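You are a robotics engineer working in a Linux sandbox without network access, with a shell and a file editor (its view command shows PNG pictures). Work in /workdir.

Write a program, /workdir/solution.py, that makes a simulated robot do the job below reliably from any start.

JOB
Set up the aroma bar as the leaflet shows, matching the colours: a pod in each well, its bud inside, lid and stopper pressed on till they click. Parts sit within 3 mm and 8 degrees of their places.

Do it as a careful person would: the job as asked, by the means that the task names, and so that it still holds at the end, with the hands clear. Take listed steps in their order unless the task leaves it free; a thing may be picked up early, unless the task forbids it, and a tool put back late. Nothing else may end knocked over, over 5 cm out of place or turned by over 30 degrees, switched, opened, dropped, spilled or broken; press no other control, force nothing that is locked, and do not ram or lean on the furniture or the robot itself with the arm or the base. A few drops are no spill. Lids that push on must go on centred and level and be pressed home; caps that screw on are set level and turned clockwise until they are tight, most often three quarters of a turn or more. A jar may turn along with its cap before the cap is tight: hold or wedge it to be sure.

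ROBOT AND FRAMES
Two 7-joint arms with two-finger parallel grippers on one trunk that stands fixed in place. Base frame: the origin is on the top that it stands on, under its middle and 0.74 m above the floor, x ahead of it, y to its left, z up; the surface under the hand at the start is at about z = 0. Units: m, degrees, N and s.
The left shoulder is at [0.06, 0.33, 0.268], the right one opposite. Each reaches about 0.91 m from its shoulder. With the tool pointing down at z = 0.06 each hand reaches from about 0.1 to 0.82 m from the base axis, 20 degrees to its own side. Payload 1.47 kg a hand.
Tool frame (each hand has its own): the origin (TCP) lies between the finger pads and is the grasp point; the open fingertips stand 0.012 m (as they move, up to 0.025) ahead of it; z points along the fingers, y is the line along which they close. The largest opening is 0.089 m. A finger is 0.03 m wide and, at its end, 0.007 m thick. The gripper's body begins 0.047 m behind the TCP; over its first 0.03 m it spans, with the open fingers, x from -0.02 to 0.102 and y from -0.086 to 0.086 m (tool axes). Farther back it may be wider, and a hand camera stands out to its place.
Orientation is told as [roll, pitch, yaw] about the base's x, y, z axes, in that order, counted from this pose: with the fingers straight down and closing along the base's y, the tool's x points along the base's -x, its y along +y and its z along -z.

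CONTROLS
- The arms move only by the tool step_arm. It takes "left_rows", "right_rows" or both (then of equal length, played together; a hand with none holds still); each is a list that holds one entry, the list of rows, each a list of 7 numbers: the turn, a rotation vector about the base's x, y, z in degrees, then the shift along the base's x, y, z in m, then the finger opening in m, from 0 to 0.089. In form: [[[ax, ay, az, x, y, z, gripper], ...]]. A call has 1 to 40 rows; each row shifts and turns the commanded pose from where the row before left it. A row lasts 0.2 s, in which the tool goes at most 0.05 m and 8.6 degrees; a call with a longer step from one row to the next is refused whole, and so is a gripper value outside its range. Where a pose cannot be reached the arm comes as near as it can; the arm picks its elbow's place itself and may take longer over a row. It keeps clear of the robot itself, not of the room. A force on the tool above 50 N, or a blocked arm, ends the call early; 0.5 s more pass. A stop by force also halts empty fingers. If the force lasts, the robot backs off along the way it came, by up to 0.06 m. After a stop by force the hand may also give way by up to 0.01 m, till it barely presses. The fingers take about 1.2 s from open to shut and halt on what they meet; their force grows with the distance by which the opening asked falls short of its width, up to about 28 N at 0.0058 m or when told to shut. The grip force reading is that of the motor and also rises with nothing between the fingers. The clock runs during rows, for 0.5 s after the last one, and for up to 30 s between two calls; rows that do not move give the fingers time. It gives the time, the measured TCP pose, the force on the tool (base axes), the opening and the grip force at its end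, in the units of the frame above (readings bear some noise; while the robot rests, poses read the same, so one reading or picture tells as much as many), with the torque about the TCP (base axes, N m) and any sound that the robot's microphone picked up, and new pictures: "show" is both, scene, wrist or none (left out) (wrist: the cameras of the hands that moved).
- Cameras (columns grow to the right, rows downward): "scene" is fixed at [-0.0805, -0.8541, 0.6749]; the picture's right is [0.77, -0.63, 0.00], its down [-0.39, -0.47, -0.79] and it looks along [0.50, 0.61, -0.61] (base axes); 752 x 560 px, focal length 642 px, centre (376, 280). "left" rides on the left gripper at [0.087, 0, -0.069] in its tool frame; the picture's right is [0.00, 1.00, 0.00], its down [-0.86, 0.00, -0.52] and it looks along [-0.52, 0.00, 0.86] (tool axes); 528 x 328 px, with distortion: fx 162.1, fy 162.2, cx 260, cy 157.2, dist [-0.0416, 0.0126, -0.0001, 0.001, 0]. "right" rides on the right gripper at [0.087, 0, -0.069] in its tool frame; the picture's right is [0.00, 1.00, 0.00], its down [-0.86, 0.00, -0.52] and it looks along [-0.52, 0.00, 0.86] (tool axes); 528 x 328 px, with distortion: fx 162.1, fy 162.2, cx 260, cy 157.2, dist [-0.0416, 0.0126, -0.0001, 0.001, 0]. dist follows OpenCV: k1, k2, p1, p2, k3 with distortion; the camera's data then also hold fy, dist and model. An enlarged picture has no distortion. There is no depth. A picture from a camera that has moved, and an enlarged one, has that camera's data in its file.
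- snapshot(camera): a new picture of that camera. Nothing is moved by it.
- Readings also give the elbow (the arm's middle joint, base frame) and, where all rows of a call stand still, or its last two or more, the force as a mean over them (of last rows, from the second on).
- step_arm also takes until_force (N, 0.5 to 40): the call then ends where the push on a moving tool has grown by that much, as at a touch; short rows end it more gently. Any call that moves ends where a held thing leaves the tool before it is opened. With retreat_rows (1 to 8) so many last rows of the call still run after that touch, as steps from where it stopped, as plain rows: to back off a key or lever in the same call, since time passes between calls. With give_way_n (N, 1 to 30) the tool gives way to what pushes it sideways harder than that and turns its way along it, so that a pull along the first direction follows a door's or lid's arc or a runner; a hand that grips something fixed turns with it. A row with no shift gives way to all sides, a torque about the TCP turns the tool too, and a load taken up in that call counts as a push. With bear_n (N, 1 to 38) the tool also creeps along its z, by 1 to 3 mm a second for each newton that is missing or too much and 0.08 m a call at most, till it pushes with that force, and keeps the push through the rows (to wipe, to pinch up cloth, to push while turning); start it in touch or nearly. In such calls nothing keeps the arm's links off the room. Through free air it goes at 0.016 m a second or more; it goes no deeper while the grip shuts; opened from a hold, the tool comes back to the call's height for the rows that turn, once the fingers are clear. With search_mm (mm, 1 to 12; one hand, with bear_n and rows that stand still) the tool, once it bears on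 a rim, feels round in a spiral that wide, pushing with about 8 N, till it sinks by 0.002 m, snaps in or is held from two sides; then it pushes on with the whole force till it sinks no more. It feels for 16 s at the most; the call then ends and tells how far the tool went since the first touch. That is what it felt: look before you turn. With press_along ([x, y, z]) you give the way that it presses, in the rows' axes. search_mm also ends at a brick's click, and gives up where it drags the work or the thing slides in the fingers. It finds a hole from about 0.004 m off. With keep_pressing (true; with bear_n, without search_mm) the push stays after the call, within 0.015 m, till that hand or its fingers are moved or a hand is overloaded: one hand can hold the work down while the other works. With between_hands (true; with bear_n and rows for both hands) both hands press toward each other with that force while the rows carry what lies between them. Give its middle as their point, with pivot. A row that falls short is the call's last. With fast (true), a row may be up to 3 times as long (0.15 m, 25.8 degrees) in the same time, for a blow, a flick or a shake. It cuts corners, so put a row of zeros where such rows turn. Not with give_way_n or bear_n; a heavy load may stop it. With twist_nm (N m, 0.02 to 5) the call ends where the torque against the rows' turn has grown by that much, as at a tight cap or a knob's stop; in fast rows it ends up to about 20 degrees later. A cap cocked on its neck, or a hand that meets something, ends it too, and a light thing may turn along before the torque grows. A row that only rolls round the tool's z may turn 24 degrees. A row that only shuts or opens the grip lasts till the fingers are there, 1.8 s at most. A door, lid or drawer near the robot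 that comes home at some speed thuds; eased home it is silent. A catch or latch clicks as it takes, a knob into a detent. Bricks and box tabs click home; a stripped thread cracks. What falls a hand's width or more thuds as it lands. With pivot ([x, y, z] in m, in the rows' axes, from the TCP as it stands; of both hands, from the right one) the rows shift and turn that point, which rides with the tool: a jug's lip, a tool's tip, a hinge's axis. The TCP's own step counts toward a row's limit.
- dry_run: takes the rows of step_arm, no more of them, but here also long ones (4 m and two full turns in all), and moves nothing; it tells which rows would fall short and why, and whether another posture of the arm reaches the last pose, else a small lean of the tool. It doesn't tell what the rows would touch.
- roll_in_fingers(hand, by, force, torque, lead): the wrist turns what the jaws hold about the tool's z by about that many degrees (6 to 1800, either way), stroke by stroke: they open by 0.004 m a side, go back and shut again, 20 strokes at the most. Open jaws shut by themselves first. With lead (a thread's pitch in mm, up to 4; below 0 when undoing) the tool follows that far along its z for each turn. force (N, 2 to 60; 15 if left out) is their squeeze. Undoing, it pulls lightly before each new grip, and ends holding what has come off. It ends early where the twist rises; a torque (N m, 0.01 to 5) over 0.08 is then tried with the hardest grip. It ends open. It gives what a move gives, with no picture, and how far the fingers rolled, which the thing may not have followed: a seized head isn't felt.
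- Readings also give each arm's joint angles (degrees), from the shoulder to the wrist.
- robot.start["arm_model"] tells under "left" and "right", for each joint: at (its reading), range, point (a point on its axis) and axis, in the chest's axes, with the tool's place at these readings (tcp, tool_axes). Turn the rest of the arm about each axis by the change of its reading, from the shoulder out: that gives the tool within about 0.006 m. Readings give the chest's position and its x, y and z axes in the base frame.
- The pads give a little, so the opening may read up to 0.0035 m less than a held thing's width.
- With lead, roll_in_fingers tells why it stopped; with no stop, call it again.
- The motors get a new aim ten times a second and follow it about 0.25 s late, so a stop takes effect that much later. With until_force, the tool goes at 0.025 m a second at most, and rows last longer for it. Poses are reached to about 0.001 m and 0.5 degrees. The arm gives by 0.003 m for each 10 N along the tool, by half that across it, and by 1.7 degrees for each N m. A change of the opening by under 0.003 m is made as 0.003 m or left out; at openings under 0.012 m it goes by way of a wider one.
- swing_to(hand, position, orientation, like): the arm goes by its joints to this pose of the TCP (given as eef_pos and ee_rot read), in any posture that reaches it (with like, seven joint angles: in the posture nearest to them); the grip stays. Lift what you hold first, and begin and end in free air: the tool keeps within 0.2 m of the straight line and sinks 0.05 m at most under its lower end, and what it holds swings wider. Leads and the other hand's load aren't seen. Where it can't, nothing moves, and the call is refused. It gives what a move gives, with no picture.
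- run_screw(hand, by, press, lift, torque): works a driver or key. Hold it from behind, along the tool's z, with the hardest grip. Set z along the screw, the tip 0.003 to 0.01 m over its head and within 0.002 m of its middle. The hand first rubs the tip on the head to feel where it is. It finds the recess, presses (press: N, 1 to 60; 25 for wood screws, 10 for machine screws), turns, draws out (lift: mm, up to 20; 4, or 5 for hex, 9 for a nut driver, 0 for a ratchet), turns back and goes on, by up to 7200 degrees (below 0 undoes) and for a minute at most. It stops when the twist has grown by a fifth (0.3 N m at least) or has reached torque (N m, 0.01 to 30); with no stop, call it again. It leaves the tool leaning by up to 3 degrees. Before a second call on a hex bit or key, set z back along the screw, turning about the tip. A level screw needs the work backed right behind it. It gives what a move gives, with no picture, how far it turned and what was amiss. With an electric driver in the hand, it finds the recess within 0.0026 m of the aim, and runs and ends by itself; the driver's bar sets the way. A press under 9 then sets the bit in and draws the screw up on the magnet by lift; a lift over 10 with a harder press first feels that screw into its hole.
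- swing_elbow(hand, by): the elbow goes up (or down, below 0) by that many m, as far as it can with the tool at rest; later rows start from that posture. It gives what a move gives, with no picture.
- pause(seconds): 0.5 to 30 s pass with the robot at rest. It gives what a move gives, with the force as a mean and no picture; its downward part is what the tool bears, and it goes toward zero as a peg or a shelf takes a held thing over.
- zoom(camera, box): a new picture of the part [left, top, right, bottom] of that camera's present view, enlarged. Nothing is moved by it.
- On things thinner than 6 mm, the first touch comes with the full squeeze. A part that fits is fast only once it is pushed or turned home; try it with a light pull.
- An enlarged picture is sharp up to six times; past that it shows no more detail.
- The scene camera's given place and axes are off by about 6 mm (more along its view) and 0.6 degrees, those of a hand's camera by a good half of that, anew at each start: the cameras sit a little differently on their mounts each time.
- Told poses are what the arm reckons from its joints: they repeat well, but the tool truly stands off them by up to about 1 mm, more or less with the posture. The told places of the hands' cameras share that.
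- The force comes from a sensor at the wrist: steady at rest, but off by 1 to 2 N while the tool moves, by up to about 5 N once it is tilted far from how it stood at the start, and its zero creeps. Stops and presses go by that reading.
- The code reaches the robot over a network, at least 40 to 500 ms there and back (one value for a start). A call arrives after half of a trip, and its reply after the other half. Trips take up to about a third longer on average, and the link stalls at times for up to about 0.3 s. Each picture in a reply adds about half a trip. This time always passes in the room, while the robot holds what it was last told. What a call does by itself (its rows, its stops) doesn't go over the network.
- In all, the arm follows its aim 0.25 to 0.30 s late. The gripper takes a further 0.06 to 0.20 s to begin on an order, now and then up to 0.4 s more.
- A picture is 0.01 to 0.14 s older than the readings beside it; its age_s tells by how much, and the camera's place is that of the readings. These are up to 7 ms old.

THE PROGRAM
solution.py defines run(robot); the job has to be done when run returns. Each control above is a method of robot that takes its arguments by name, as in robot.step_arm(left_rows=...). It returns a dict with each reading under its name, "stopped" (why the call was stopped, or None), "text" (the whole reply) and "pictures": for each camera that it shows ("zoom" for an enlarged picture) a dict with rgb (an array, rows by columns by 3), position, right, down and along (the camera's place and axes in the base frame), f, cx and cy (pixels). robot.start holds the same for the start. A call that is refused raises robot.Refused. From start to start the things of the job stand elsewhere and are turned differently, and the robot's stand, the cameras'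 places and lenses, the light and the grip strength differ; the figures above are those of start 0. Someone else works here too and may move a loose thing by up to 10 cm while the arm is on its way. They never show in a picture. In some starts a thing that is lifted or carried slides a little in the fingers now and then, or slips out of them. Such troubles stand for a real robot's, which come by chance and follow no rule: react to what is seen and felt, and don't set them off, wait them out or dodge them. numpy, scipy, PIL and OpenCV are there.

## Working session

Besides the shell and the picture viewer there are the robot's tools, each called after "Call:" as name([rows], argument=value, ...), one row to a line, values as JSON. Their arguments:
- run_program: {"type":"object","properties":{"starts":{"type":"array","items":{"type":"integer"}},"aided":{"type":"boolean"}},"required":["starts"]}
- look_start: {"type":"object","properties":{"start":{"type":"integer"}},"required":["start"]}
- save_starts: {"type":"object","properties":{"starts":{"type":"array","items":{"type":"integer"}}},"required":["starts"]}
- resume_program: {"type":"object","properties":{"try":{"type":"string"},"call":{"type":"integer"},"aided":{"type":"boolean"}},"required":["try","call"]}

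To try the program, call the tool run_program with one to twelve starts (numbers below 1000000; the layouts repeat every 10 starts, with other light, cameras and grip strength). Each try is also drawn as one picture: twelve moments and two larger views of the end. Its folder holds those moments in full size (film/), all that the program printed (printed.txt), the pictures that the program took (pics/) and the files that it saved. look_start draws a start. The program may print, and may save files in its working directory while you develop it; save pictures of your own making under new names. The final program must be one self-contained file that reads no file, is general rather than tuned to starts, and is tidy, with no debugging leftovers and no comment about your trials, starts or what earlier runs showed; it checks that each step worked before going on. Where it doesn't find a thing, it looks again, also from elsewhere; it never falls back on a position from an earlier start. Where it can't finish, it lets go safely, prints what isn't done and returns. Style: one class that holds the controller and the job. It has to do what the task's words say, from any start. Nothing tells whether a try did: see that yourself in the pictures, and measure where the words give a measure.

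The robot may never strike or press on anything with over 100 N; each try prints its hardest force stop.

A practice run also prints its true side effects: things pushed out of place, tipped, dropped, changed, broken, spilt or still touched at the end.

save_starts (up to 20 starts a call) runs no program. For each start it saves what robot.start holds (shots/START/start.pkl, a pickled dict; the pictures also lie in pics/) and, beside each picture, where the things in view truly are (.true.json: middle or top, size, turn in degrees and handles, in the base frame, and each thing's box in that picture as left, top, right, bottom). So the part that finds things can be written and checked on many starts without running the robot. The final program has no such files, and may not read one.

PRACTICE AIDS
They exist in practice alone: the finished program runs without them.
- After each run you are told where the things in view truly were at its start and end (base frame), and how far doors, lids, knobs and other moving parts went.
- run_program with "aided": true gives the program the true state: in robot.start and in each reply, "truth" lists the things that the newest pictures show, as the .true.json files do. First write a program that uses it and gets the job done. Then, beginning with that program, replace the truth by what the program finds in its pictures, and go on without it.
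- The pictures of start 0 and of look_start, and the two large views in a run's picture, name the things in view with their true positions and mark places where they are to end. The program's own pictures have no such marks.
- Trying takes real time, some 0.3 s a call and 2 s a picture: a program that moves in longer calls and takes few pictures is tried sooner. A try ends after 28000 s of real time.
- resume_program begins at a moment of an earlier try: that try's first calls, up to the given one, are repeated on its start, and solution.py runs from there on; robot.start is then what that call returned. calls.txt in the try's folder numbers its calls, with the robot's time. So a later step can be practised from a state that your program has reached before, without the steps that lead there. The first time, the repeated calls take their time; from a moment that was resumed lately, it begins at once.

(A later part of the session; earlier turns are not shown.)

```bash
cd /workdir && sed -n 764,812p core.py; cat dbg.py T5.py; cat off.py
```

```text
    @staticmethod
    def grid(middle, half, step):
        """Spots (x, y) in a rectangle."""
        xs, ys = (np.arange(-h, h + step / 2, step) for h in np.broadcast_to(half, 2))
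        return np.array(list(product(xs, ys))) + middle[:2]

    def fit_plinth(self, views, pose, calibrate=False):
        """The plinth's pose fitted to its labels, and the share of their outlines seen in each view."""
        labels = [Record(kind="label", colour=colour, layer=colour) for colour in WELLS]
        spans = (0.008, 0.006, 0.004, 0.003, 0.002, 0.0015)
        centre, frame, shares = self.fit(views, labels, pose * [1, 1, 0], self.turn(UP, pose[2]),
                                         (0.02, 0.02, 0, 0, 0, 10), spans, calibrate)
        return np.append(centre[:2], pose[2] + self.heading_of(self.turn(UP, -pose[2]) @ frame[:, 0])), shares

    def track_plinth(self):
        """Finds the plinth again, from where the hand is or else from above, and tells whether either has moved."""
        old, labels = self.flats["plinth"], self.on_flat("plinth", [0, -0.02, PLINTH_TOP])
        view = self.look(labels, 0.13)
        pose, (share,) = self.fit_plinth([view], old)
        moved = self.apart(pose, old) + 0.1 * abs(np.radians(pose[2] - old[2]))
        trust = share * self.unit(view.place - labels)[2]
        if moved < 0.006 - 0.003 * trust and share > 0.2:
            self.flats["plinth"] = old + 0.6 * trust ** 2 * (pose - old)
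            return False
        if trust < 0.45:
            choice = self.viewpoint(self.hand, labels, 15, 0.22)
            if choice:
                self.travel(*choice.poses[0])
            views = [self.look(labels, 0.25)]
            pose, _ = self.find_flat("plinth", views, self.grid(old, 0.13, 0.01), old[2] + np.arange(-45, 46, 5))
            pose, (share,) = self.fit_plinth(views, pose)
            if share < 0.3:
                raise RuntimeError("the plinth is not where it was")
        self.flats["plinth"] = pose
        return True

    def blobs(self, views, layer, smallest, largest, height):
        """Places where a patch of one colour and of about this size is seen, those that most views agree on first."""
        rays = []
        for view in views:
            place, axes = self.camera(view)
            mask = (cv2.blur(self.layer(view, layer), (3, 3)) > 0.17).astype(np.uint8)
            for contour in cv2.findContours(mask, cv2.RETR_EXTERNAL, cv2.CHAIN_APPROX_SIMPLE)[0]:
                middle, sides, _ = cv2.minAreaRect(contour)
                way = axes @ np.append((middle - view.middle) / view.f, 1)
                depth = (height - place[2]) / min(way[2], -0.1)
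                if min(sides) > 3 and smallest < max(sides) * depth / view.f < largest:
                    rays.append((view, place, self.unit(way), place + depth * way))
        places = [ray[3] for ray in rays]


import time, pickle
TRUE={'pod':'aroma pod','bud':'sample bud','lid':'pod lid','stopper':'pod stopper','plinth':'aroma plinth','dish':'sample dish','block':'stopper block','leaflet':'leaflet'}
LOG=open('log.txt','w')
def log(*a): print_(*a,file=LOG,flush=True)
print_=print
def print(*a,**k):
    print_('PRINT',*a,file=LOG,flush=True)
    if str(a[0]).startswith(('Not done','The aroma')): print_(*a)
def mm(v): return np.round(np.asarray(v)*1000,1).tolist()
class Spy:
    def __init__(s,r): s._r=r;s.start=r.start;s.Refused=r.Refused;s.truth=r.start.get('truth') or [];s.n=0;s.t=0;s.pics=[]
    def __getattr__(s,name):
        def f(**k):
            try: r=getattr(s._r,name)(**k)
            except s._r.Refused as x:
                log('REFUSED',name,k,x);raise
            s.n+=1;s.t=r.get('clock',s.t)
            if r.get('truth'): s.truth=r['truth']
            if r.get('heard'): log(f'  [{s.n}] heard',r['heard'],[r[h+'_wrist_force'] for h in HANDS])
            if r['stopped'] and 'as was asked' not in r['stopped']: log(f'  [{s.n}] STOP',r['stopped'][:100],[(r[h+'_eef_pos'],r[h+'_width'],r[h+'_grip_force']) for h in HANDS])
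            if 'out of reach' in r['text']: log(f'  [{s.n}] SHORT',[l for l in r['text'].split('\n') if 'out of reach' in l])
            if name=='zoom':
                p=dict(r['pictures']['zoom']);p['rgb']=cv2.imencode('.png',p['rgb'])[1]
                s.pics.append(dict(n=s.n,hand=k['camera'],pic=p,truth=r.get('truth'),tag=list(s.tags),mount=s.job.mount_error[k['camera']].copy(),flats=dict(s.job.flats),tool=s.job.tool_pose(k['camera']),held=s.job.held and (s.job.held.centre,s.job.held.axis)))
            return r
        return f
def tag(fn):
    def g(s,*a,**k):
        s.robot.tags.append(fn.__name__+(':'+a[0].name if a and hasattr(a[0],'name') else ''))
        try: return fn(s,*a,**k)
        finally: s.robot.tags.pop()
    return g
class Dbg(AromaBar):
    def tr(s,kind,c):
        t=[x for x in s.robot.truth if x['name']==TRUE[kind]]
        return min(t,key=lambda x:np.linalg.norm(np.array(x['centre'])[:2]-c[:2])) if t else None
    def cmp(s,part,p):
        if not p: return 'None'
        t=s.tr(part.kind,p.centre)
        return f"{mm(p.centre)} tilt {s.tilt_of(p.axis):.0f} hd {s.heading_of(p.axis):.0f} sc {getattr(p,'score',0):.2f}"+(f" | err {mm(p.centre-t['centre'])} true tilt {t['tilt']} yaw {t['yaw']}" if t else '')
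    def L(s,*a): log(f'[{s.robot.n} {s.robot.t:.0f}s]',*a)
    @tag
    def survey(s,*a,**k):
        t=time.process_time();super().survey(*a,**k);s.L('survey cpu %.1f'%(time.process_time()-t),{k:np.round(v,3).tolist() for k,v in s.flats.items()},np.round(s.clutter,2).tolist())
        for p in s.parts:
            if not p.placed: log('    sv',p.name,s.cmp(p,p.pose))
    @tag
    def calibrate(s):
        if s.hand in s.calibrated: return
        super().calibrate();m=s.mount_error[s.hand];s.L('calib',s.hand,mm(m[:3]),np.degrees(m[3:]).round(2))
    def fit_plinth(s,*a,**k):
        p,sh=super().fit_plinth(*a,**k);t=s.tr('plinth',p);s.L('  plinth',mm(p[:2]),round(p[2],2),sh.round(2),t and (t['centre'],t['yaw']));return p,sh
    @tag
    def track_plinth(s,*a,**k): return super().track_plinth(*a,**k)
    @tag
    def locate(s,p,*a,**k):
        r=super().locate(p,*a,**k);s.L('locate',p.name,s.cmp(p,p.pose));return r
    def find_part(s,p,v,*a,**k):
        r=super().find_part(p,v,*a,**k)
        if len(v)<5 and (not r or r.score<0.6 or len(v)<2): s.L('  find',p.name,len(v),s.cmp(p,r))
        return r
    @tag
    def take(s,p,m):
        s.L('  take',m.hand,'cost %.1f'%m.cost,'tilt %.0f -> %.0f'%(s.tilt_of(-m.poses[0][1][:,2]),s.tilt_of(-m.grip.frame[:,2])),'spot',mm(m.grip.centre),'goal',mm(getattr(m,'goal',0)),m.joints.round().tolist())
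        super().take(p,m);s.L('  held',mm(s.held.centre),s.inhand(),'cmd',s.opening[s.hand],s.reading('width'),s.reading('grip_force'))
    def inhand(s):
        tcp,fr=s.tool_pose(s.hand);t=s.tr(s.held.part.kind,tcp)
        return t and ('true',mm(fr.T@(t['centre']-tcp)),t['tilt'])
    @tag
    def last_look(s,p,pose):
        try: return super().last_look(p,pose)
        finally: q=s.lastmatch;s.L('  lastlook',p.kind,'%.2f'%q.score,mm(q.centre-pose.centre))
    def match(s,*a,**k):
        s.lastmatch=super().match(*a,**k);return s.lastmatch
    def lower(s,t,*a,**k):
        super().lower(t,*a,**k);s.L('  lower',mm(s.reading('eef_pos')-t))
    def push(s,*a,**k):
        z=s.reading('eef_pos');r=super().push(*a,**k);s.L('  push',a[0],mm(s.reading('eef_pos')-z),'z',s.reading('eef_pos')[2],s.clicked);return r
    def pose_at_seat(s,p,*a,**k):
        q=super().pose_at_seat(p,*a,**k);c=s.seat_of(p).centre
        s.L('  seated',p.name,bool(q and q.seated),q and mm(q.centre-c),s.cmp(p,q))
        return q
    def bud_in_pod(s,p,v):
        r=super().bud_in_pod(p,v);c=s.seat_of(p).centre;t=s.tr('bud',c)
        s.L('  budtop',p.name,r is not None and mm(r.centre+0.014*UP-c*[1,1,0]),t and (mm(t['centre']-c),t['tilt'],t['foot_top_z']));return r
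    def travel(s,tcp,fr):
        try: super().travel(tcp,fr)
        except s.troubles as x: s.L('  NOWAY',s.hand,mm(s.tool_pose(s.hand)[0]),mm(tcp),str(x)[:60]);raise
    def let_go(s):
        s.L('  letgo',s.inhand(),mm(s.held.centre));super().let_go()
    def empty_hand(s):
        s.nbad=getattr(s,'nbad',0)+1
        if s.nbad>s.maxbad or s.robot.n>1800: raise SystemError('too many troubles')
        super().empty_hand()
    maxbad=5
    @tag
    def install(s,p):
        t=time.process_time();r=super().install(p);s.L('INSTALLED' if p.placed else 'FAILED',p.name,'cpu %.1f'%(time.process_time()-t));return r
def run(robot):
    for h in HANDS:
        if h not in robot.start.setdefault('pictures',{}): robot.start['pictures'][h]=robot.snapshot(camera=h)['pictures'][h]
    spy=Spy(robot);spy.tags=[];job=spy.job=JOB(spy)
    try: job.run()
    except Exception as x:
        import traceback;log(traceback.format_exc());print_('ABORT',repr(x)[:100])
    finally:
        pickle.dump(spy.pics,open('pics.pkl','wb'))
JOB=Dbg
class T(Dbg):
    maxbad=16
    def __init__(s,r):
        super().__init__(r);s.rng=np.random.default_rng(int(r.start['pictures']['left']['rgb'].sum()))
        s.todrop={p.name for p in s.parts if s.rng.random()<0.4};s.tostand={p.name for p in s.parts if p.kind=='bud' and p.name not in s.todrop}
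    def plan_to_seat(s,p,pose):
        if p.name in s.tostand and not p.handled:
            m=s.plan_move(p,pose,30,p.shape.reach,dict.fromkeys(HANDS,[s.release_point(p)]))
            if m: return m
        return super().plan_to_seat(p,pose)
    def carry_to_seat(s,p):
        if p.name in s.todrop:
            s.todrop.remove(p.name);put=s.put_choice(s.hand,s.held,s.release_point(p));tcp,fr=put.poses[0]
            k=min(s.rng.uniform(0.1,1.3),1);q=s.joints(s.hand)*(1-k)+k*s.postures(s.hand,tcp[None],fr[None])[0][0]
            _,_,t,f=s.chain(s.hand,q[None]);t[0,2]=max(tcp[2],s.aim[s.hand][2])
            if s.clearance(s.hand,s.postures(s.hand,t,f)[0],t,f,s.load_balls(),p)[0]>0.005: s.travel(t[0],f[0])
            s.L('  INJECT drop',p.name,round(k,2),mm(s.tool_pose(s.hand)[0]));o=s.opening[s.hand]
            s.robot.step_arm(**{s.hand+'_rows':[[[0]*6+[2*p.shape.radius+0.008]]]});s.set_opening(o)
        return super().carry_to_seat(p)
    @tag
    def topple(s,p):
        super().topple(p);s.L('  topple',s.hand,round(s.tilt_of(-s.tool_pose(s.hand)[1][:,2])))
    def shift(s,t,*a,**k):
        e=super().shift(t,*a,**k)
        if s.robot.tags[-1:] and s.robot.tags[-1].startswith('topple') and e: s.L('    stop',mm(s.reading('eef_pos')-t),k)
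        return e
JOB=T
import pickle, sys, re, numpy as np, cv2, importlib, time
import core
from core import *
TRUE={'pod':'aroma pod','bud':'sample bud','lid':'pod lid','stopper':'pod stopper','plinth':'aroma plinth','dish':'sample dish','block':'stopper block','leaflet':'leaflet'}
def mm(v): return np.round(np.asarray(v)*1000,1).tolist()
class R:
    class Refused(Exception): pass
    def __init__(s,n): s.start=pickle.load(open(f'shots/{n%10 if n>59 else n}/start.pkl','rb'))
def load(run):
    import glob
    if isinstance(run,int): run=glob.glob(f'runs/{run:03d}_*')[0].split('/')[-1]
    n=int(re.search(r'start(\d+)',run).group(1))
    job=AromaBar(R(n)); pics=pickle.load(open(f'runs/{run}/pics.pkl','rb'))
    for p in pics:
        p['pic']['rgb']=cv2.imdecode(p['pic']['rgb'],1)
    return job,pics
def view(job,p): return job.view_of(p['hand'],p['pic'])
def truths(pics):
    d={}
    for p in pics:
        for t in p['truth'] or []: d[(t['name'],tuple(t['centre']))]=t
    return list(d.values())
def near(tr,kind,c):
    t=[x for x in tr if x['name']==TRUE[kind]]
    return min(t,key=lambda x:np.linalg.norm(np.array(x['centre'])[:2]-c[:2])) if t else None
def sheet(ims,out,cols=3,scale=1):
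    ims=[cv2.resize(i,None,fx=scale,fy=scale,interpolation=cv2.INTER_AREA if scale<1 else cv2.INTER_CUBIC) for i in ims]
    h=max(i.shape[0] for i in ims);w=max(i.shape[1] for i in ims);rows=-(-len(ims)//cols)
    S=np.zeros((rows*h,cols*w,3),np.uint8)
    for k,i in enumerate(ims): S[k//cols*h:k//cols*h+i.shape[0],k%cols*w:k%cols*w+i.shape[1]]=i
    cv2.imwrite(out,S[...,::-1])
def draw(job,v,im,part,pose,col=(255,255,0)):
    for _,px in job.paint(v,part,pose.centre,job.frame_of(pose.axis)).outlines:
        cv2.polylines(im,[np.rint(px*8).astype(np.int32)],True,col,1,cv2.LINE_AA,3)
def label(im,t):
    cv2.putText(im,t,(3,16),0,0.55,(0,0,0),3);cv2.putText(im,t,(3,16),0,0.55,(255,255,0),1);return im
if __name__=='__main__':
    job,pics=load(int(sys.argv[1]) if sys.argv[1].isdigit() else sys.argv[1])
    if len(sys.argv)==2:
        for k,p in enumerate(pics): print(p['n'],p['hand'],p['tag'],end='; ')
    else:
        a,b=int(sys.argv[2]),int(sys.argv[3])
        sel=[p for p in pics if a<=p['n']<=b and (len(sys.argv)<7 or sys.argv[6] in str(p['tag']))]
        sheet([label(p['pic']['rgb'].copy(),f"{p['n']} {p['tag'][-1:]}") for p in sel],'v/o.png',int(sys.argv[4]),float(sys.argv[5]))
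def prep(job,pics):
    for h in HANDS:
        sv=[view(job,p) for p in pics if p['hand']==h and p['tag'][-1:]==['survey']][:3]
        if sv: job.balance_colours(sv)
def at(job,pics,*ns):
    sel=[p for p in pics if p['n'] in ns]
    for p in sel: job.mount_error[p['hand']]=p['mount'];job.flats=dict(p['flats']);job.hand=p['hand']
    return sel,[view(job,p) for p in sel]
def part_of(job,name): return [p for p in job.parts if p.name==name][0]
def gray(l,k=300): return np.repeat(np.clip(l*k,0,255).astype(np.uint8)[...,None],3,2)
```

```bash
cd /workdir && for d in runs/038_start*; do echo "== $d"; grep -E "PRINT|REFUSED|SHORT|FAILED|NOWAY|INJECT|topple" $d/log.txt | cut -c1-200; done
```

```text
== runs/038_start70
[60 97s]   INJECT drop green pod 0.89 [208.1, -33.2, 102.0]
PRINT The green pod: it slipped out of the fingers.
PRINT The green pod: it was not found.
PRINT The green pod: it was not found.
PRINT The green pod: it was not found.
[482 706s]   INJECT drop violet pod 1 [328.3, -192.6, 116.9]
PRINT The violet pod: it slipped out of the fingers.
[559 828s]   topple left 0
[574 859s]   topple left 0
[589 890s]   topple left 0
[604 920s]   topple left 0
[698 1051s]   INJECT drop orange lid 0.3 [326.6, -279.7, 129.6]
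PRINT The orange lid: it slipped out of the fingers.
[777 1162s]   INJECT drop violet lid 0.41 [423.3, -322.9, 129.3]
PRINT The violet lid: it slipped out of the fingers.
[998 1489s]   INJECT drop violet stopper 0.95 [334.3, -204.1, 144.5]
PRINT The violet stopper: it slipped out of the fingers.
PRINT The violet stopper: it is no longer where it was seen.
PRINT The aroma bar is set up.
== runs/038_start71
[65 97s]   INJECT drop green pod 0.62 [401.7, 159.3, 105.8]
PRINT The green pod: it slipped out of the fingers.
[171 242s]   INJECT drop violet pod 1 [330.5, 358.3, 117.4]
PRINT The violet pod: it slipped out of the fingers.
PRINT The green bud: no hand can get hold of it.
PRINT The green bud: no hand can get hold of it.
PRINT The green bud: no hand can get hold of it.
PRINT The orange bud: no hand can get hold of it.
PRINT The orange bud: no hand can get hold of it.
PRINT The orange bud: no hand can get hold of it.
PRINT The orange bud: no hand can get hold of it.
PRINT The orange bud: no hand can get hold of it.
PRINT The orange bud: no hand can get hold of it.
PRINT The orange bud: no hand can get hold of it.
PRINT The orange bud: no hand can get hold of it.
[370 582s] FAILED orange bud cpu 85.5
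PRINT The violet bud: no hand can get hold of it.
PRINT The violet bud: no hand can get hold of it.
PRINT The violet bud: no hand can get hold of it.
PRINT The violet bud: no hand can get hold of it.
    t=time.process_time();r=super().install(p);s.L('INSTALLED' if p.placed else 'FAILED',p.name,'cpu %.1f'%(time.process_time()-t));return r
== runs/038_start72
[92 146s]   INJECT drop orange pod 1 [268.5, -256.7, 119.6]
PRINT The orange pod: it slipped out of the fingers.
[145 223s]   INJECT drop green bud 0.78 [335.5, -310.9, 136.8]
PRINT The green bud: it slipped out of the fingers.
[250 391s]   INJECT drop violet bud 0.35 [332.4, -86.3, 136.6]
[255 395s]   NOWAY right [252.2, -163.5, 136.8] [252.3, -163.7, 136.9] it slipped out of the fingers
PRINT The violet bud: it slipped out of the fingers.
PRINT The violet bud: it was not found.
PRINT The violet bud: it was not found.
PRINT The violet bud: it was not found.
PRINT The violet bud: it was not found.
PRINT The violet bud: it was not found.
PRINT The violet bud: it was not found.
PRINT The violet bud: it was not found.
[954 1428s] FAILED violet bud cpu 163.9
PRINT Not done: violet bud, violet lid, violet stopper.
== runs/038_start73
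[60 96s]   INJECT drop green pod 0.87 [226.7, -271.1, 105.1]
PRINT The green pod: it slipped out of the fingers.
[116 173s]   INJECT drop orange pod 0.91 [237.8, -178.7, 120.4]
PRINT The orange pod: it slipped out of the fingers.
[306 452s]   INJECT drop green bud 0.78 [259.7, -254.6, 139.4]
PRINT The green bud: it slipped out of the fingers.
PRINT The green bud: no hand can get hold of it.
PRINT The green bud: no hand can get hold of it.
PRINT The green bud: no hand can get hold of it.
PRINT The green bud: no hand can get hold of it.
PRINT The green bud: no hand can get hold of it.
PRINT The green bud: no hand can get hold of it.
PRINT The green bud: no hand can get hold of it.
[476 767s] FAILED green bud cpu 147.9
[495 810s]   INJECT drop orange bud 1 [236.4, -200.7, 137.2]
PRINT The orange bud: it slipped out of the fingers.
[559 906s]   INJECT drop orange lid 0.28 [644.4, -137.0, 132.3]
PRINT The orange lid: it slipped out of the fingers.
[697 1083s]   INJECT drop violet stopper 1 [262.3, -110.0, 145.0]
PRINT The violet stopper: it slipped out of the fingers.
PRINT The violet stopper: it was not found.
PRINT The violet stopper: it was not found.
PRINT The violet stopper: it was not found.
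PRINT The violet stopper: it was not found.
    t=time.process_time();r=super().install(p);s.L('INSTALLED' if p.placed else 'FAILED',p.name,'cpu %.1f'%(time.process_time()-t));return r
== runs/038_start74
[119 172s]   INJECT drop violet pod 0.23 [346.0, 40.3, 117.3]
PRINT The violet pod: it slipped out of the fingers.
REFUSED swing_to {'hand': 'right', 'position': [0.19934308268825499, -0.058662049995367616, 0.15814373496027623], 'orientation': [6.3611093629270335e-15, -36.20129683652726, -63.84951863425217], 'like
[156 226s]   NOWAY right [206.8, -60.1, 110.9] [199.3, -58.7, 108.1] it found no way there; nothing moved
PRINT The violet pod: it found no way there; nothing moved.
REFUSED swing_to {'hand': 'right', 'position': [0.2014105842069779, -0.06048156283534917, 0.11314373496027622], 'orientation': [0.0, -36.20129683652725, 161.15048136574785], 'like': [41.63466625386526
[156 226s]   NOWAY right [206.8, -60.1, 110.9] [201.4, -60.5, 108.1] it found no way there; nothing moved
[300 450s]   INJECT drop green bud 0.85 [254.1, -330.4, 139.6]
PRINT The green bud: it slipped out of the fingers.
PRINT The green bud: no hand can get hold of it.
PRINT The green bud: it is no longer where it was seen.
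PRINT The green bud: it is no longer where it was seen.
PRINT The green bud: it is no longer where it was seen.
PRINT The green bud: it is no longer where it was seen.
PRINT The green bud: it is no longer where it was seen.
PRINT The green bud: it is no longer where it was seen.
[512 854s] FAILED green bud cpu 155.3
[561 937s]   topple right 0
[576 968s]   topple right 0
[591 998s]   topple right 0
[642 1081s]   topple left 0
[657 1111s]   topple left 0
[672 1140s]   topple left 0
[687 1170s]   topple left 0
[702 1199s]   topple left 0
[717 1230s]   topple left 0
[738 1274s]   topple right 0
[753 1303s]   topple right 0
[768 1333s]   topple right 0
[783 1364s]   topple right 0
PRINT The orange lid: it is no longer where it was seen.
[935 1540s]   INJECT drop violet stopper 0.37 [501.2, -311.6, 144.6]
PRINT The violet stopper: it slipped out of the fingers.
REFUSED swing_to {'hand': 'right', 'position': [0.17485923233603268, -0.13662556564967746, 0.13854259545361916], 'orientation': [0.0, -35.10000000000178, 122.31353261292861], 'like': [26.9580875996981
[980 1613s]   NOWAY right [195.1, -40.0, 131.1] [210.5, -76.6, 133.5] it found no way there; nothing moved
PRINT The violet stopper: it found no way there; nothing moved.
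REFUSED swing_to {'hand': 'right', 'position': [0.21659576649703488, -0.04950310488380777, 0.13854259545361916], 'orientation': [0.0, -35.10000000000177, -147.6864673870714], 'like': [52.4645212653556
[980 1613s]   NOWAY right [195.1, -40.0, 131.1] [216.6, -49.5, 133.5] it found no way there; nothing moved
PRINT Not done: green bud, green lid, green stopper.
== runs/038_start75
[249 380s]   NOWAY right [51.9, -106.1, 91.2] [-62.8, -119.2, 90.5] there is no clear way for the arm
[359 554s]   INJECT drop violet lid 1 [225.5, 56.3, 132.7]
PRINT The violet lid: it slipped out of the fingers.
[392 601s]   INJECT drop green stopper 0.61 [287.8, 178.5, 144.3]
PRINT The green stopper: it slipped out of the fingers.
[453 687s]   INJECT drop orange stopper 0.9 [288.0, 104.7, 143.9]
PRINT The orange stopper: it slipped out of the fingers.
PRINT The orange stopper: it was not found.
PRINT The orange stopper: it was not found.
PRINT The orange stopper: it was not found.
PRINT The orange stopper: it was not found.
PRINT The orange stopper: it was not found.
PRINT The orange stopper: it was not found.
PRINT The orange stopper: it was not found.
[909 1334s] FAILED orange stopper cpu 81.2
PRINT Not done: orange stopper.
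== runs/038_start77
[169 295s]   INJECT drop green bud 0.97 [283.1, 290.4, 136.5]
PRINT The green bud: it slipped out of the fingers.
  [183] SHORT ['right hand out of reach, approached as far as the arm can: row 3 (row 3: the arm would meet the other arm; short by 0.008 m and 0.0 degrees)']
  [184] SHORT ['right hand out of reach, approached as far as the arm can: row 1 (row 1: the arm would meet the other arm; short by 0.015 m and 0.0 degrees)']
[187 330s]   topple right 20
  [198] SHORT ['right hand out of reach, approached as far as the arm can: row 3 (row 3: the arm would meet the other arm; short by 0.007 m and 0.0 degrees)']
  [199] SHORT ['right hand out of reach, approached as far as the arm can: row 1 (row 1: the arm would meet the other arm; short by 0.015 m and 0.0 degrees)']
[202 361s]   topple right 20
  [213] SHORT ['right hand out of reach, approached as far as the arm can: row 3 (row 3: the arm would meet the other arm; short by 0.005 m and 0.0 degrees)']
  [214] SHORT ['right hand out of reach, approached as far as the arm can: row 1 (row 1: the arm would meet the other arm; short by 0.015 m and 0.0 degrees)']
[217 392s]   topple right 20
  [228] SHORT ['right hand out of reach, approached as far as the arm can: row 3 (row 3: the arm would meet the other arm; short by 0.007 m and 0.0 degrees)']
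  [229] SHORT ['right hand out of reach, approached as far as the arm can: row 1 (row 1: the arm would meet the other arm; short by 0.015 m and 0.0 degrees)']
[232 422s]   topple right 20
[247 458s]   topple right 10
[262 493s]   topple right 0
[291 546s]   INJECT drop orange bud 1 [340.0, 366.7, 136.6]
PRINT The orange bud: it slipped out of the fingers.
[323 602s]   INJECT drop violet bud 1 [400.1, 439.7, 136.5]
PRINT The violet bud: it slipped out of the fingers.
[352 655s]   INJECT drop green lid 1 [279.7, 293.1, 128.4]
PRINT The green lid: it slipped out of the fingers.
[435 792s]   INJECT drop violet lid 0.46 [473.6, 167.0, 129.6]
PRINT The violet lid: it slipped out of the fingers.
[585 1042s]   INJECT drop violet stopper 0.76 [407.1, 395.7, 144.2]
PRINT The violet stopper: it slipped out of the fingers.
PRINT The violet stopper: it was not found.
PRINT The violet stopper: it was not found.
PRINT The violet stopper: it was not found.
PRINT The violet stopper: it was not found.
[942 1810s]   NOWAY right [-231.0, -237.0, 112.3] [203.6, -724.8, 380.0] there is no clear way for the arm
[942 1810s]   NOWAY right [-231.0, -237.0, 112.3] [203.6, -724.8, 380.0] there is no clear way for the arm
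[942 1810s]   NOWAY right [-231.0, -237.0, 112.3] [203.6, -724.8, 380.0] there is no clear way for the arm
[942 1810s]   NOWAY right [-231.0, -237.0, 112.3] [203.6, -724.8, 380.0] there is no clear way for the arm
[942 1810s]   NOWAY right [-231.0, -237.0, 112.3] [203.6, -724.8, 380.0] there is no clear way for the arm
[944 1844s]   NOWAY right [-230.1, -236.4, 125.0] [122.5, 24.4, 380.0] there is no clear way for the arm
PRINT The violet stopper: there is no clear way for the arm.
[945 1875s]   NOWAY right [-230.0, -236.3, 124.9] [122.5, 24.4, 380.0] there is no clear way for the arm
PRINT Giving up: there is no clear way for the arm.
[945 1875s]   NOWAY right [-230.0, -236.3, 124.9] [203.6, -724.8, 380.0] there is no clear way for the arm
PRINT Not done: violet stopper.
== runs/038_start78
[142 220s]   INJECT drop violet pod 0.96 [303.1, -173.2, 121.9]
PRINT The violet pod: it slipped out of the fingers.
[167 253s]   INJECT drop green bud 0.25 [290.9, 14.9, 137.2]
[172 258s]   NOWAY left [206.6, -31.1, 137.1] [205.7, -30.9, 137.1] it slipped out of the fingers
PRINT The green bud: it slipped out of the fingers.
PRINT The green bud: no hand can get hold of it.
PRINT The green bud: no hand can get hold of it.
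PRINT The green bud: no hand can get hold of it.
PRINT The green bud: no hand can get hold of it.
PRINT The green bud: no hand can get hold of it.
PRINT The green bud: no hand can get hold of it.
PRINT The green bud: no hand can get hold of it.
[345 574s] FAILED green bud cpu 115.7
[364 611s]   INJECT drop orange bud 0.5 [269.3, 0.2, 137.4]
PRINT The orange bud: it slipped out of the fingers.
[419 698s]   INJECT drop violet bud 0.97 [320.5, -177.9, 137.5]
PRINT The violet bud: it slipped out of the fingers.
[568 889s]   INJECT drop violet stopper 0.65 [340.4, -257.9, 143.4]
PRINT The violet stopper: it slipped out of the fingers.
PRINT Not done: green bud, green lid, green stopper.
```

```bash
cd /workdir && cp core.py solution.py
```

```text
(no output)
```

Call:
run_program(starts=[100,101,102,103,104,105,106,107,108,109])

```text
start 100: the program ran to its end; ended at 774 s after 542 calls; force stops 0; side effects: none; picture: runs/039_start100/film.png
truly, at the start (base frame, m): aroma plinth middle [0.259, -0.128, 0.014], turned -50.0 degrees; aroma pod middle [0.189, 0.075, 0.024], turned -90.0 degrees; sample bud middle [0.463, -0.154, 0.014], turned -7.0 degrees; aroma pod middle [0.579, 0.163, 0.024], turned 42.0 degrees; sample bud middle [0.457, -0.04, 0.014], turned 5.0 degrees; aroma pod middle [0.483, 0.161, 0.024], turned 82.0 degrees; sample bud middle [0.46, -0.097, 0.014], turned 17.0 degrees; pod lid middle [0.259, -0.542, 0.007], turned 14.0 degrees; pod stopper middle [0.28, -0.424, 0.011], turned 68.0 degrees; pod lid middle [0.322, -0.348, 0.007], turned 71.0 degrees; pod stopper middle [0.483, -0.553, 0.011], turned 145.0 degrees; pod lid middle [0.449, -0.453, 0.007], turned -104.0 degrees; pod stopper middle [0.446,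 -0.234, 0.011], turned 177.0 degrees; stopper block middle [0.455, -0.315, 0.008], turned -90.0 degrees; sample dish middle [0.459, -0.097, 0.006], turned -87.0 degrees; leaflet middle [0.641, -0.158, 0.133], turned -93.0 degrees
truly, at the end (base frame, m): aroma plinth middle [0.259, -0.127, 0.014], turned -50.0 degrees; aroma pod middle [0.208, -0.046, 0.042], turned -120.0 degrees; sample bud middle [0.208, -0.046, 0.044], turned -70.0 degrees; aroma pod middle [0.269, -0.119, 0.042], turned 42.0 degrees; sample bud middle [0.268, -0.124, 0.044], turned -12.0 degrees; aroma pod middle [0.33, -0.192, 0.042], turned 83.0 degrees; sample bud middle [0.331, -0.192, 0.044], turned -12.0 degrees; pod lid middle [0.208, -0.046, 0.067], turned 29.0 degrees; pod stopper middle [0.208, -0.046, 0.078], turned 144.0 degrees; pod lid middle [0.269, -0.119, 0.067], turned 161.0 degrees; pod stopper middle [0.269, -0.119, 0.078], turned -171.0 degrees; pod lid middle [0.33, -0.192, 0.067], turned -89.0 degrees; pod stopper middle [0.33, -0.192, 0.078], turned 173.0 degrees
The aroma bar is set up.

start 101: the program ran to its end; ended at 1147 s after 748 calls; force stops 0; side effects: none; picture: runs/039_start101/film.png
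truly, at the start (base frame, m): aroma plinth middle [0.269, 0.285, 0.014], turned 42.0 degrees; aroma pod middle [0.729, 0.257, 0.024], turned -127.0 degrees; sample bud middle [0.444, 0.147, 0.014], turned -55.0 degrees; aroma pod middle [0.665, 0.399, 0.024], turned -102.0 degrees; sample bud middle [0.525, 0.227, 0.014], turned -43.0 degrees; aroma pod middle [0.438, 0.281, 0.024], turned -45.0 degrees; sample bud middle [0.485, 0.187, 0.014], turned -31.0 degrees; pod lid middle [0.194, 0.043, 0.007], turned -59.0 degrees; pod stopper middle [0.328, 0.127, 0.011], turned 152.0 degrees; pod lid middle [0.069, -0.116, 0.007], turned 71.0 degrees; pod stopper middle [0.122, 0.141, 0.011], turned 10.0 degrees; pod lid middle [0.193, -0.167, 0.007], turned 165.0 degrees; pod stopper middle [0.235, 0.107, 0.011], turned 66.0 degrees; leaflet middle [0.563, 0.004, 0.133], turned -136.0 degrees; stopper block middle [0.311, 0.021, 0.008], turned -135.0 degrees; sample dish middle [0.484, 0.187, 0.006], turned -135.0 degrees
truly, at the end (base frame, m): aroma plinth middle [0.269, 0.285, 0.014], turned 42.0 degrees; aroma pod middle [0.191, 0.228, 0.042], turned 113.0 degrees; sample bud middle [0.191, 0.226, 0.044], turned -37.0 degrees; aroma pod middle [0.262, 0.293, 0.042], turned -71.0 degrees; sample bud middle [0.26, 0.293, 0.044], turned 157.0 degrees; aroma pod middle [0.332, 0.358, 0.042], turned -44.0 degrees; sample bud middle [0.33, 0.362, 0.044], turned -1.0 degrees; pod lid middle [0.191, 0.228, 0.067], turned -134.0 degrees; pod stopper middle [0.191, 0.228, 0.078], turned -133.0 degrees; pod lid middle [0.262, 0.293, 0.067], turned 86.0 degrees; pod stopper middle [0.262, 0.293, 0.078], turned 25.0 degrees; pod lid middle [0.332, 0.358, 0.067], turned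 -44.0 degrees; pod stopper middle [0.332, 0.358, 0.078], turned 171.0 degrees
The green bud: it found no way there; nothing moved.
The green bud: it found no way there; nothing moved.
The green bud: it found no way there; nothing moved.
The green bud: it found no way there; nothing moved.
The aroma bar is set up.

start 102: the program ran to its end; ended at 691 s after 475 calls; force stops 0; side effects: none; picture: runs/039_start102/film.png
truly, at the start (base frame, m): aroma plinth middle [0.284, -0.254, 0.014], turned 102.0 degrees; aroma pod middle [0.092, -0.146, 0.024], turned -145.0 degrees; sample bud middle [0.421, -0.075, 0.014], turned 42.0 degrees; aroma pod middle [0.293, 0.17, 0.024], turned -67.0 degrees; sample bud middle [0.331, -0.004, 0.014], turned 54.0 degrees; aroma pod middle [0.179, 0.088, 0.024], turned 101.0 degrees; sample bud middle [0.376, -0.04, 0.014], turned 66.0 degrees; pod lid middle [0.666, -0.517, 0.007], turned 82.0 degrees; pod stopper middle [0.466, -0.382, 0.011], turned -137.0 degrees; pod lid middle [0.594, -0.357, 0.007], turned 140.0 degrees; pod stopper middle [0.551, -0.286, 0.011], turned 112.0 degrees; pod lid middle [0.779, -0.249, 0.007], turned 17.0 degrees; pod stopper middle [0.607, -0.165, 0.011], turned 2.0 degrees; leaflet middle [0.601, 0.033, 0.133], turned -45.0 degrees; sample dish middle [0.376, -0.04, 0.006], turned -38.0 degrees; stopper block middle [0.545, -0.184, 0.008], turned -45.0 degrees
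truly, at the end (base frame, m): aroma plinth middle [0.284, -0.254, 0.014], turned 102.0 degrees; aroma pod middle [0.294, -0.349, 0.042], turned -145.0 degrees; sample bud middle [0.294, -0.353, 0.044], turned 2.0 degrees; aroma pod middle [0.273, -0.256, 0.042], turned -173.0 degrees; sample bud middle [0.279, -0.259, 0.044], turned 62.0 degrees; aroma pod middle [0.253, -0.162, 0.042], turned 100.0 degrees; sample bud middle [0.254, -0.162, 0.044], turned 95.0 degrees; pod lid middle [0.294, -0.349, 0.067], turned 172.0 degrees; pod stopper middle [0.294, -0.349, 0.078], turned -166.0 degrees; pod lid middle [0.273, -0.256, 0.067], turned 140.0 degrees; pod stopper middle [0.273, -0.256, 0.078], turned 66.0 degrees; pod lid middle [0.253, -0.162, 0.067], turned 137.0 degrees; pod stopper middle [0.253, -0.162, 0.078], turned 92.0 degrees
The aroma bar is set up.

start 103: the program ran to its end; ended at 782 s after 553 calls; force stops 0; side effects: none; picture: runs/039_start103/film.png
truly, at the start (base frame, m): aroma plinth middle [0.248, -0.206, 0.014], turned 75.0 degrees; aroma pod middle [0.189, -0.001, 0.024], turned 105.0 degrees; sample bud middle [0.378, -0.022, 0.014], turned 31.0 degrees; aroma pod middle [0.091, 0.105, 0.024], turned 149.0 degrees; sample bud middle [0.304, 0.065, 0.014], turned 43.0 degrees; aroma pod middle [0.336, 0.215, 0.024], turned -77.0 degrees; sample bud middle [0.341, 0.022, 0.014], turned 55.0 degrees; pod lid middle [0.566, -0.502, 0.007], turned -120.0 degrees; pod stopper middle [0.757, -0.366, 0.011], turned 103.0 degrees; pod lid middle [0.766, -0.186, 0.007], turned -140.0 degrees; pod stopper middle [0.431, -0.077, 0.011], turned 165.0 degrees; pod lid middle [0.416, -0.366, 0.007], turned -153.0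 degrees; pod stopper middle [0.564, -0.401, 0.011], turned 29.0 degrees; leaflet middle [0.593, 0.042, 0.133], turned -45.0 degrees; sample dish middle [0.34, 0.021, 0.006], turned -49.0 degrees; stopper block middle [0.544, -0.184, 0.008], turned -45.0 degrees
truly, at the end (base frame, m): aroma plinth middle [0.248, -0.206, 0.014], turned 75.0 degrees; aroma pod middle [0.211, -0.294, 0.042], turned 44.0 degrees; sample bud middle [0.212, -0.295, 0.044], turned -4.0 degrees; aroma pod middle [0.237, -0.202, 0.042], turned 135.0 degrees; sample bud middle [0.239, -0.195, 0.044], turned -6.0 degrees; aroma pod middle [0.262, -0.11, 0.042], turned -31.0 degrees; sample bud middle [0.263, -0.112, 0.044], turned 44.0 degrees; pod lid middle [0.211, -0.294, 0.067], turned -151.0 degrees; pod stopper middle [0.211, -0.294, 0.078], turned -2.0 degrees; pod lid middle [0.237, -0.202, 0.067], turned -5.0 degrees; pod stopper middle [0.237, -0.202, 0.078], turned -119.0 degrees; pod lid middle [0.262, -0.11, 0.067], turned -47.0 degrees; pod stopper middle [0.262, -0.11, 0.078], turned 133.0 degrees
The orange stopper: it is no longer where it was seen.
The aroma bar is set up.

start 104: the program ran to its end; ended at 1840 s after 1123 calls; force stops 0; side effects: none; picture: runs/039_start104/film.png
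truly, at the start (base frame, m): aroma plinth middle [0.307, -0.314, 0.014], turned 28.0 degrees; aroma pod middle [0.194, -0.021, 0.024], turned 56.0 degrees; sample bud middle [0.404, -0.075, 0.014], turned 28.0 degrees; aroma pod middle [0.188, -0.194, 0.024], turned 175.0 degrees; sample bud middle [0.333, 0.015, 0.014], turned 40.0 degrees; aroma pod middle [0.28, 0.126, 0.024], turned -60.0 degrees; sample bud middle [0.369, -0.03, 0.014], turned 52.0 degrees; pod lid middle [0.72, -0.304, 0.007], turned -152.0 degrees; pod stopper middle [0.461, -0.192, 0.011], turned -30.0 degrees; pod lid middle [0.491, -0.37, 0.007], turned -45.0 degrees; pod stopper middle [0.522, -0.249, 0.011], turned -173.0 degrees; pod lid middle [0.627, -0.387, 0.007], turned -25.0 degrees; pod stopper middle [0.562, -0.358, 0.011], turned -73.0 degrees; leaflet middle [0.596, 0.024, 0.133], turned -49.0 degrees; sample dish middle [0.368, -0.03, 0.006], turned -52.0 degrees; stopper block middle [0.544, -0.184, 0.008], turned -45.0 degrees
truly, at the end (base frame, m): aroma plinth middle [0.307, -0.314, 0.014], turned 28.0 degrees; aroma pod middle [0.218, -0.349, 0.042], turned -63.0 degrees; sample bud middle [0.223, -0.342, 0.052], turned 22.0 degrees; aroma pod middle [0.302, -0.304, 0.042], turned 175.0 degrees; sample bud middle [0.299, -0.305, 0.044], turned 21.0 degrees; aroma pod middle [0.385, -0.26, 0.047], turned -151.0 degrees; sample bud middle [0.369, -0.03, 0.014], turned 52.0 degrees; pod lid middle [0.72, -0.304, 0.007], turned -152.0 degrees; pod stopper middle [0.461, -0.192, 0.011], turned -30.0 degrees; pod lid middle [0.302, -0.304, 0.067], turned -75.0 degrees; pod stopper middle [0.302, -0.304, 0.078], turned -128.0 degrees; pod lid middle [0.627, -0.387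, 0.007], turned -25.0 degrees; pod stopper middle [0.562, -0.358, 0.011], turned -73.0 degrees; vape box middle [0.007, 0.658, 0.011], turned -11.0 degrees
The violet pod: it was not found.
The violet pod: it was not found.
The violet pod: it was not found.
The violet pod: it was not found.
The violet pod: it was not found.
The violet pod: it was not found.
The violet pod: it was not found.
The violet pod: it was not found.
Not done: violet pod, green bud, violet bud, green lid, violet lid, green stopper, violet stopper.

start 105: the program ran to its end; ended at 698 s after 525 calls; force stops 0; side effects: none; picture: runs/039_start105/film.png
truly, at the start (base frame, m): aroma plinth middle [0.295, 0.126, 0.014], turned -139.0 degrees; aroma pod middle [0.482, 0.363, 0.024], turned -97.0 degrees; sample bud middle [0.426, 0.03, 0.014], turned -53.0 degrees; aroma pod middle [0.702, 0.239, 0.024], turned -129.0 degrees; sample bud middle [0.503, 0.114, 0.014], turned -41.0 degrees; aroma pod middle [0.593, 0.248, 0.024], turned -38.0 degrees; sample bud middle [0.465, 0.072, 0.014], turned -29.0 degrees; pod lid middle [-0.01, -0.111, 0.007], turned 158.0 degrees; pod stopper middle [0.166, 0.144, 0.011], turned -117.0 degrees; pod lid middle [0.151, -0.107, 0.007], turned 44.0 degrees; pod stopper middle [0.178, -0.022, 0.011], turned -157.0 degrees; pod lid middle [0.225, -0.214, 0.007], turned -40.0 degrees; pod stopper middle [0.168, -0.181, 0.011], turned 72.0 degrees; leaflet middle [0.575, -0.057, 0.133], turned -133.0 degrees; stopper block middle [0.311, -0.049, 0.008], turned -135.0 degrees; sample dish middle [0.464, 0.072, 0.006], turned -133.0 degrees
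truly, at the end (base frame, m): aroma plinth middle [0.295, 0.126, 0.014], turned -139.0 degrees; aroma pod middle [0.375, 0.179, 0.042], turned -111.0 degrees; sample bud middle [0.374, 0.181, 0.044], turned -36.0 degrees; aroma pod middle [0.303, 0.117, 0.042], turned -175.0 degrees; sample bud middle [0.305, 0.12, 0.044], turned -54.0 degrees; aroma pod middle [0.231, 0.055, 0.042], turned -53.0 degrees; sample bud middle [0.232, 0.056, 0.044], turned 17.0 degrees; pod lid middle [0.375, 0.179, 0.067], turned 128.0 degrees; pod stopper middle [0.375, 0.179, 0.078], turned -162.0 degrees; pod lid middle [0.303, 0.117, 0.067], turned 89.0 degrees; pod stopper middle [0.303, 0.117, 0.078], turned -141.0 degrees; pod lid middle [0.231, 0.055, 0.067], turned -40.0 degrees; pod stopper middle [0.231, 0.055, 0.078], turned 42.0 degrees
The aroma bar is set up.

start 106: the program ran to its end; ended at 630 s after 486 calls; force stops 0; side effects: none; picture: runs/039_start106/film.png
truly, at the start (base frame, m): aroma plinth middle [0.334, -0.322, 0.014], turned 100.0 degrees; aroma pod middle [0.076, -0.086, 0.024], turned 78.0 degrees; sample bud middle [0.362, -0.036, 0.014], turned 47.0 degrees; aroma pod middle [0.217, 0.134, 0.024], turned -174.0 degrees; sample bud middle [0.267, 0.027, 0.014], turned 59.0 degrees; aroma pod middle [0.208, -0.137, 0.024], turned -71.0 degrees; sample bud middle [0.314, -0.005, 0.014], turned 71.0 degrees; pod lid middle [0.613, -0.447, 0.007], turned 33.0 degrees; pod stopper middle [0.475, -0.458, 0.011], turned 41.0 degrees; pod lid middle [0.753, -0.338, 0.007], turned -113.0 degrees; pod stopper middle [0.468, -0.069, 0.011], turned -2.0 degrees; pod lid middle [0.648, -0.248, 0.007], turned 42.0 degrees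; pod stopper middle [0.531, -0.249, 0.011], turned 35.0 degrees; leaflet middle [0.6, 0.029, 0.133], turned -47.0 degrees; sample dish middle [0.314, -0.005, 0.006], turned -33.0 degrees; stopper block middle [0.544, -0.184, 0.008], turned -45.0 degrees
truly, at the end (base frame, m): aroma plinth middle [0.334, -0.322, 0.014], turned 100.0 degrees; aroma pod middle [0.339, -0.418, 0.042], turned -28.0 degrees; sample bud middle [0.334, -0.42, 0.044], turned 106.0 degrees; aroma pod middle [0.323, -0.324, 0.042], turned 142.0 degrees; sample bud middle [0.324, -0.325, 0.044], turned 4.0 degrees; aroma pod middle [0.307, -0.23, 0.042], turned -71.0 degrees; sample bud middle [0.304, -0.226, 0.044], turned 28.0 degrees; pod lid middle [0.339, -0.418, 0.067], turned -12.0 degrees; pod stopper middle [0.339, -0.418, 0.078], turned 10.0 degrees; pod lid middle [0.323, -0.324, 0.067], turned -173.0 degrees; pod stopper middle [0.323, -0.324, 0.078], turned -77.0 degrees; pod lid middle [0.307, -0.23, 0.067], turned 117.0 degrees; pod stopper middle [0.307, -0.23, 0.078], turned 80.0 degrees; vape box middle [0.007, 0.658, 0.011], turned -11.0 degrees
The aroma bar is set up.

start 107: the program ran to its end; ended at 758 s after 558 calls; force stops 0; side effects: none; picture: runs/039_start107/film.png
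truly, at the start (base frame, m): aroma plinth middle [0.349, 0.359, 0.014], turned 51.0 degrees; aroma pod middle [0.683, 0.385, 0.024], turned -48.0 degrees; sample bud middle [0.397, 0.141, 0.014], turned -52.0 degrees; aroma pod middle [0.505, 0.329, 0.024], turned -147.0 degrees; sample bud middle [0.474, 0.225, 0.014], turned -40.0 degrees; aroma pod middle [0.567, 0.507, 0.024], turned -54.0 degrees; sample bud middle [0.436, 0.183, 0.014], turned -28.0 degrees; pod lid middle [0.091, 0.114, 0.007], turned -177.0 degrees; pod stopper middle [0.386, 0.04, 0.011], turned -125.0 degrees; pod lid middle [0.24, -0.155, 0.007], turned 44.0 degrees; pod stopper middle [0.243, 0.175, 0.011], turned 131.0 degrees; pod lid middle [0.354, -0.094, 0.007], turned -96.0 degrees; pod stopper middle [0.394, 0.255, 0.011], turned -81.0 degrees; leaflet middle [0.593, 0.062, 0.133], turned -133.0 degrees; stopper block middle [0.311, 0.021, 0.008], turned -135.0 degrees; sample dish middle [0.435, 0.184, 0.006], turned -132.0 degrees
truly, at the end (base frame, m): aroma plinth middle [0.349, 0.359, 0.014], turned 51.0 degrees; aroma pod middle [0.281, 0.293, 0.042], turned -119.0 degrees; sample bud middle [0.279, 0.292, 0.044], turned -76.0 degrees; aroma pod middle [0.341, 0.366, 0.042], turned -162.0 degrees; sample bud middle [0.341, 0.367, 0.044], turned 6.0 degrees; aroma pod middle [0.401, 0.44, 0.042], turned -24.0 degrees; sample bud middle [0.398, 0.444, 0.044], turned 45.0 degrees; pod lid middle [0.281, 0.293, 0.067], turned 108.0 degrees; pod stopper middle [0.281, 0.293, 0.078], turned -154.0 degrees; pod lid middle [0.341, 0.366, 0.067], turned 89.0 degrees; pod stopper middle [0.341, 0.366, 0.078], turned 131.0 degrees; pod lid middle [0.401, 0.44, 0.067], turned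 39.0 degrees; pod stopper middle [0.401, 0.44, 0.078], turned -21.0 degrees
The aroma bar is set up.

start 108: the program ran to its end; ended at 3964 s after 2844 calls; force stops 0; side effects: none; picture: runs/039_start108/film.png
truly, at the start (base frame, m): aroma plinth middle [0.253, -0.114, 0.014], turned -54.0 degrees; aroma pod middle [0.092, 0.039, 0.024], turned -36.0 degrees; sample bud middle [0.317, 0.035, 0.014], turned 33.0 degrees; aroma pod middle [0.331, 0.277, 0.024], turned 97.0 degrees; sample bud middle [0.239, 0.118, 0.014], turned 45.0 degrees; aroma pod middle [0.097, 0.199, 0.024], turned 148.0 degrees; sample bud middle [0.278, 0.077, 0.014], turned 57.0 degrees; pod lid middle [0.536, -0.396, 0.007], turned 159.0 degrees; pod stopper middle [0.409, -0.011, 0.011], turned 71.0 degrees; pod lid middle [0.43, -0.252, 0.007], turned -35.0 degrees; pod stopper middle [0.498, -0.299, 0.011], turned -12.0 degrees; pod lid middle [0.604, -0.283, 0.007], turned 139.0 degrees; pod stopper middle [0.328, -0.393, 0.011], turned 162.0 degrees; leaflet middle [0.534, 0.062, 0.133], turned -43.0 degrees; stopper block middle [0.474, -0.113, 0.008], turned -45.0 degrees; sample dish middle [0.277, 0.076, 0.006], turned -47.0 degrees
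truly, at the end (base frame, m): aroma plinth middle [0.253, -0.114, 0.014], turned -54.0 degrees; aroma pod middle [0.207, -0.03, 0.042], turned -42.0 degrees; sample bud middle [0.21, -0.027, 0.044], turned 65.0 degrees; aroma pod middle [0.264, -0.107, 0.042], turned 120.0 degrees; aroma pod middle [0.097, 0.199, 0.024], turned 148.0 degrees; sample bud middle [0.276, 0.078, 0.014], turned 57.0 degrees; pod lid middle [0.207, -0.03, 0.067], turned -133.0 degrees; pod stopper middle [0.207, -0.03, 0.078], turned 104.0 degrees; pod lid middle [0.268, -0.107, 0.07], turned 68.0 degrees; pod stopper middle [0.498, -0.299, 0.011], turned -12.0 degrees; pod lid middle [0.604, -0.283, 0.007], turned 139.0 degrees; pod stopper middle [0.328, -0.393, 0.011], turned 162.0 degrees; flower tin middle [0.184, 0.481, 0.023], turned -80.0 degrees
The violet pod: it was not found.
The violet pod: it was not found.
The violet pod: it was not found.
The violet pod: it was not found.
The violet pod: it was not found.
The violet pod: it was not found.
The violet pod: it was not found.
The violet pod: it was not found.
The green bud: it is no longer where it was seen.
The green bud: the fingers did not close on it properly.
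The orange lid: it was not found.
The orange lid: it was not found.
The orange lid: it was not found.
The orange lid: it was not found.
The orange lid: it was not found.
The orange lid: it does not go in.
The orange lid: it is no longer where it was seen.
The orange lid: it was not found.
The green stopper: it does not go in.
The green stopper: it does not go in.
The green stopper: it does not go in.
The green stopper: it is no longer where it was seen.
The green stopper: it does not go in.
Not done: violet pod, violet bud, orange lid, violet lid, orange stopper, violet stopper.

start 109: the program ran to its end; ended at 690 s after 489 calls; force stops 0; side effects: none; picture: runs/039_start109/film.png
truly, at the start (base frame, m): aroma plinth middle [0.348, -0.217, 0.014], turned -34.0 degrees; aroma pod middle [0.123, -0.058, 0.024], turned -156.0 degrees; sample bud middle [0.443, -0.096, 0.014], turned 26.0 degrees; aroma pod middle [0.305, 0.099, 0.024], turned -133.0 degrees; sample bud middle [0.375, -0.004, 0.014], turned 38.0 degrees; aroma pod middle [0.188, 0.042, 0.024], turned -47.0 degrees; sample bud middle [0.409, -0.05, 0.014], turned 50.0 degrees; pod lid middle [0.74, -0.398, 0.007], turned -9.0 degrees; pod stopper middle [0.515, -0.404, 0.011], turned 151.0 degrees; pod lid middle [0.538, -0.318, 0.007], turned -45.0 degrees; pod stopper middle [0.446, -0.411, 0.011], turned -101.0 degrees; pod lid middle [0.638, -0.335, 0.007], turned -159.0 degrees; pod stopper middle [0.499, -0.207, 0.011], turned 160.0 degrees; leaflet middle [0.583, 0.052, 0.133], turned -47.0 degrees; sample dish middle [0.409, -0.05, 0.006], turned -54.0 degrees; stopper block middle [0.545, -0.184, 0.008], turned -45.0 degrees
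truly, at the end (base frame, m): aroma plinth middle [0.348, -0.217, 0.014], turned -34.0 degrees; aroma pod middle [0.276, -0.153, 0.042], turned -156.0 degrees; sample bud middle [0.273, -0.148, 0.044], turned 32.0 degrees; aroma pod middle [0.356, -0.207, 0.042], turned -147.0 degrees; sample bud middle [0.357, -0.209, 0.044], turned 39.0 degrees; aroma pod middle [0.434, -0.261, 0.042], turned -152.0 degrees; sample bud middle [0.435, -0.261, 0.044], turned 6.0 degrees; pod lid middle [0.276, -0.153, 0.067], turned -40.0 degrees; pod stopper middle [0.276, -0.153, 0.078], turned -118.0 degrees; pod lid middle [0.356, -0.207, 0.067], turned 0.0 degrees; pod stopper middle [0.356, -0.207, 0.078], turned -86.0 degrees; pod lid middle [0.434, -0.261, 0.067], turned -115.0 degrees; pod stopper middle [0.434, -0.261, 0.078], turned 145.0 degrees
The aroma bar is set up.
```

```bash
cd /workdir; ls runs/039_start108 | head; ls runs/039_start108/pics | head -5; ls runs/039_start108/pics | wc -l; head -30 runs/039_start108/calls.txt | cut -c1-220
```

```text
calls.txt
film
film.png
pics
printed.txt
solution.py
000_left.json
000_left.png
000_right.json
000_right.png
000_scene.json
1492
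1 1.0 s step_arm
2 2.1 s step_arm
3 5.9 s swing_to
4 8.0 s step_arm
5 10.2 s swing_to
6 12.5 s swing_to
7 12.6 s zoom
8 14.9 s swing_to
9 15.1 s zoom
10 17.3 s swing_to
11 17.4 s zoom
12 19.1 s swing_to
13 19.2 s zoom
14 20.8 s swing_to
15 20.9 s zoom
16 22.5 s swing_to
17 22.6 s zoom
18 25.0 s swing_to
19 25.1 s zoom
20 26.9 s swing_to
21 28.7 s step_arm
22 31.3 s swing_to
23 33.9 s swing_to
24 35.8 s swing_to
25 35.9 s zoom
26 38.3 s swing_to
27 38.4 s zoom
28 39.9 s swing_to
29 40.0 s zoom
30 41.6 s swing_to
```

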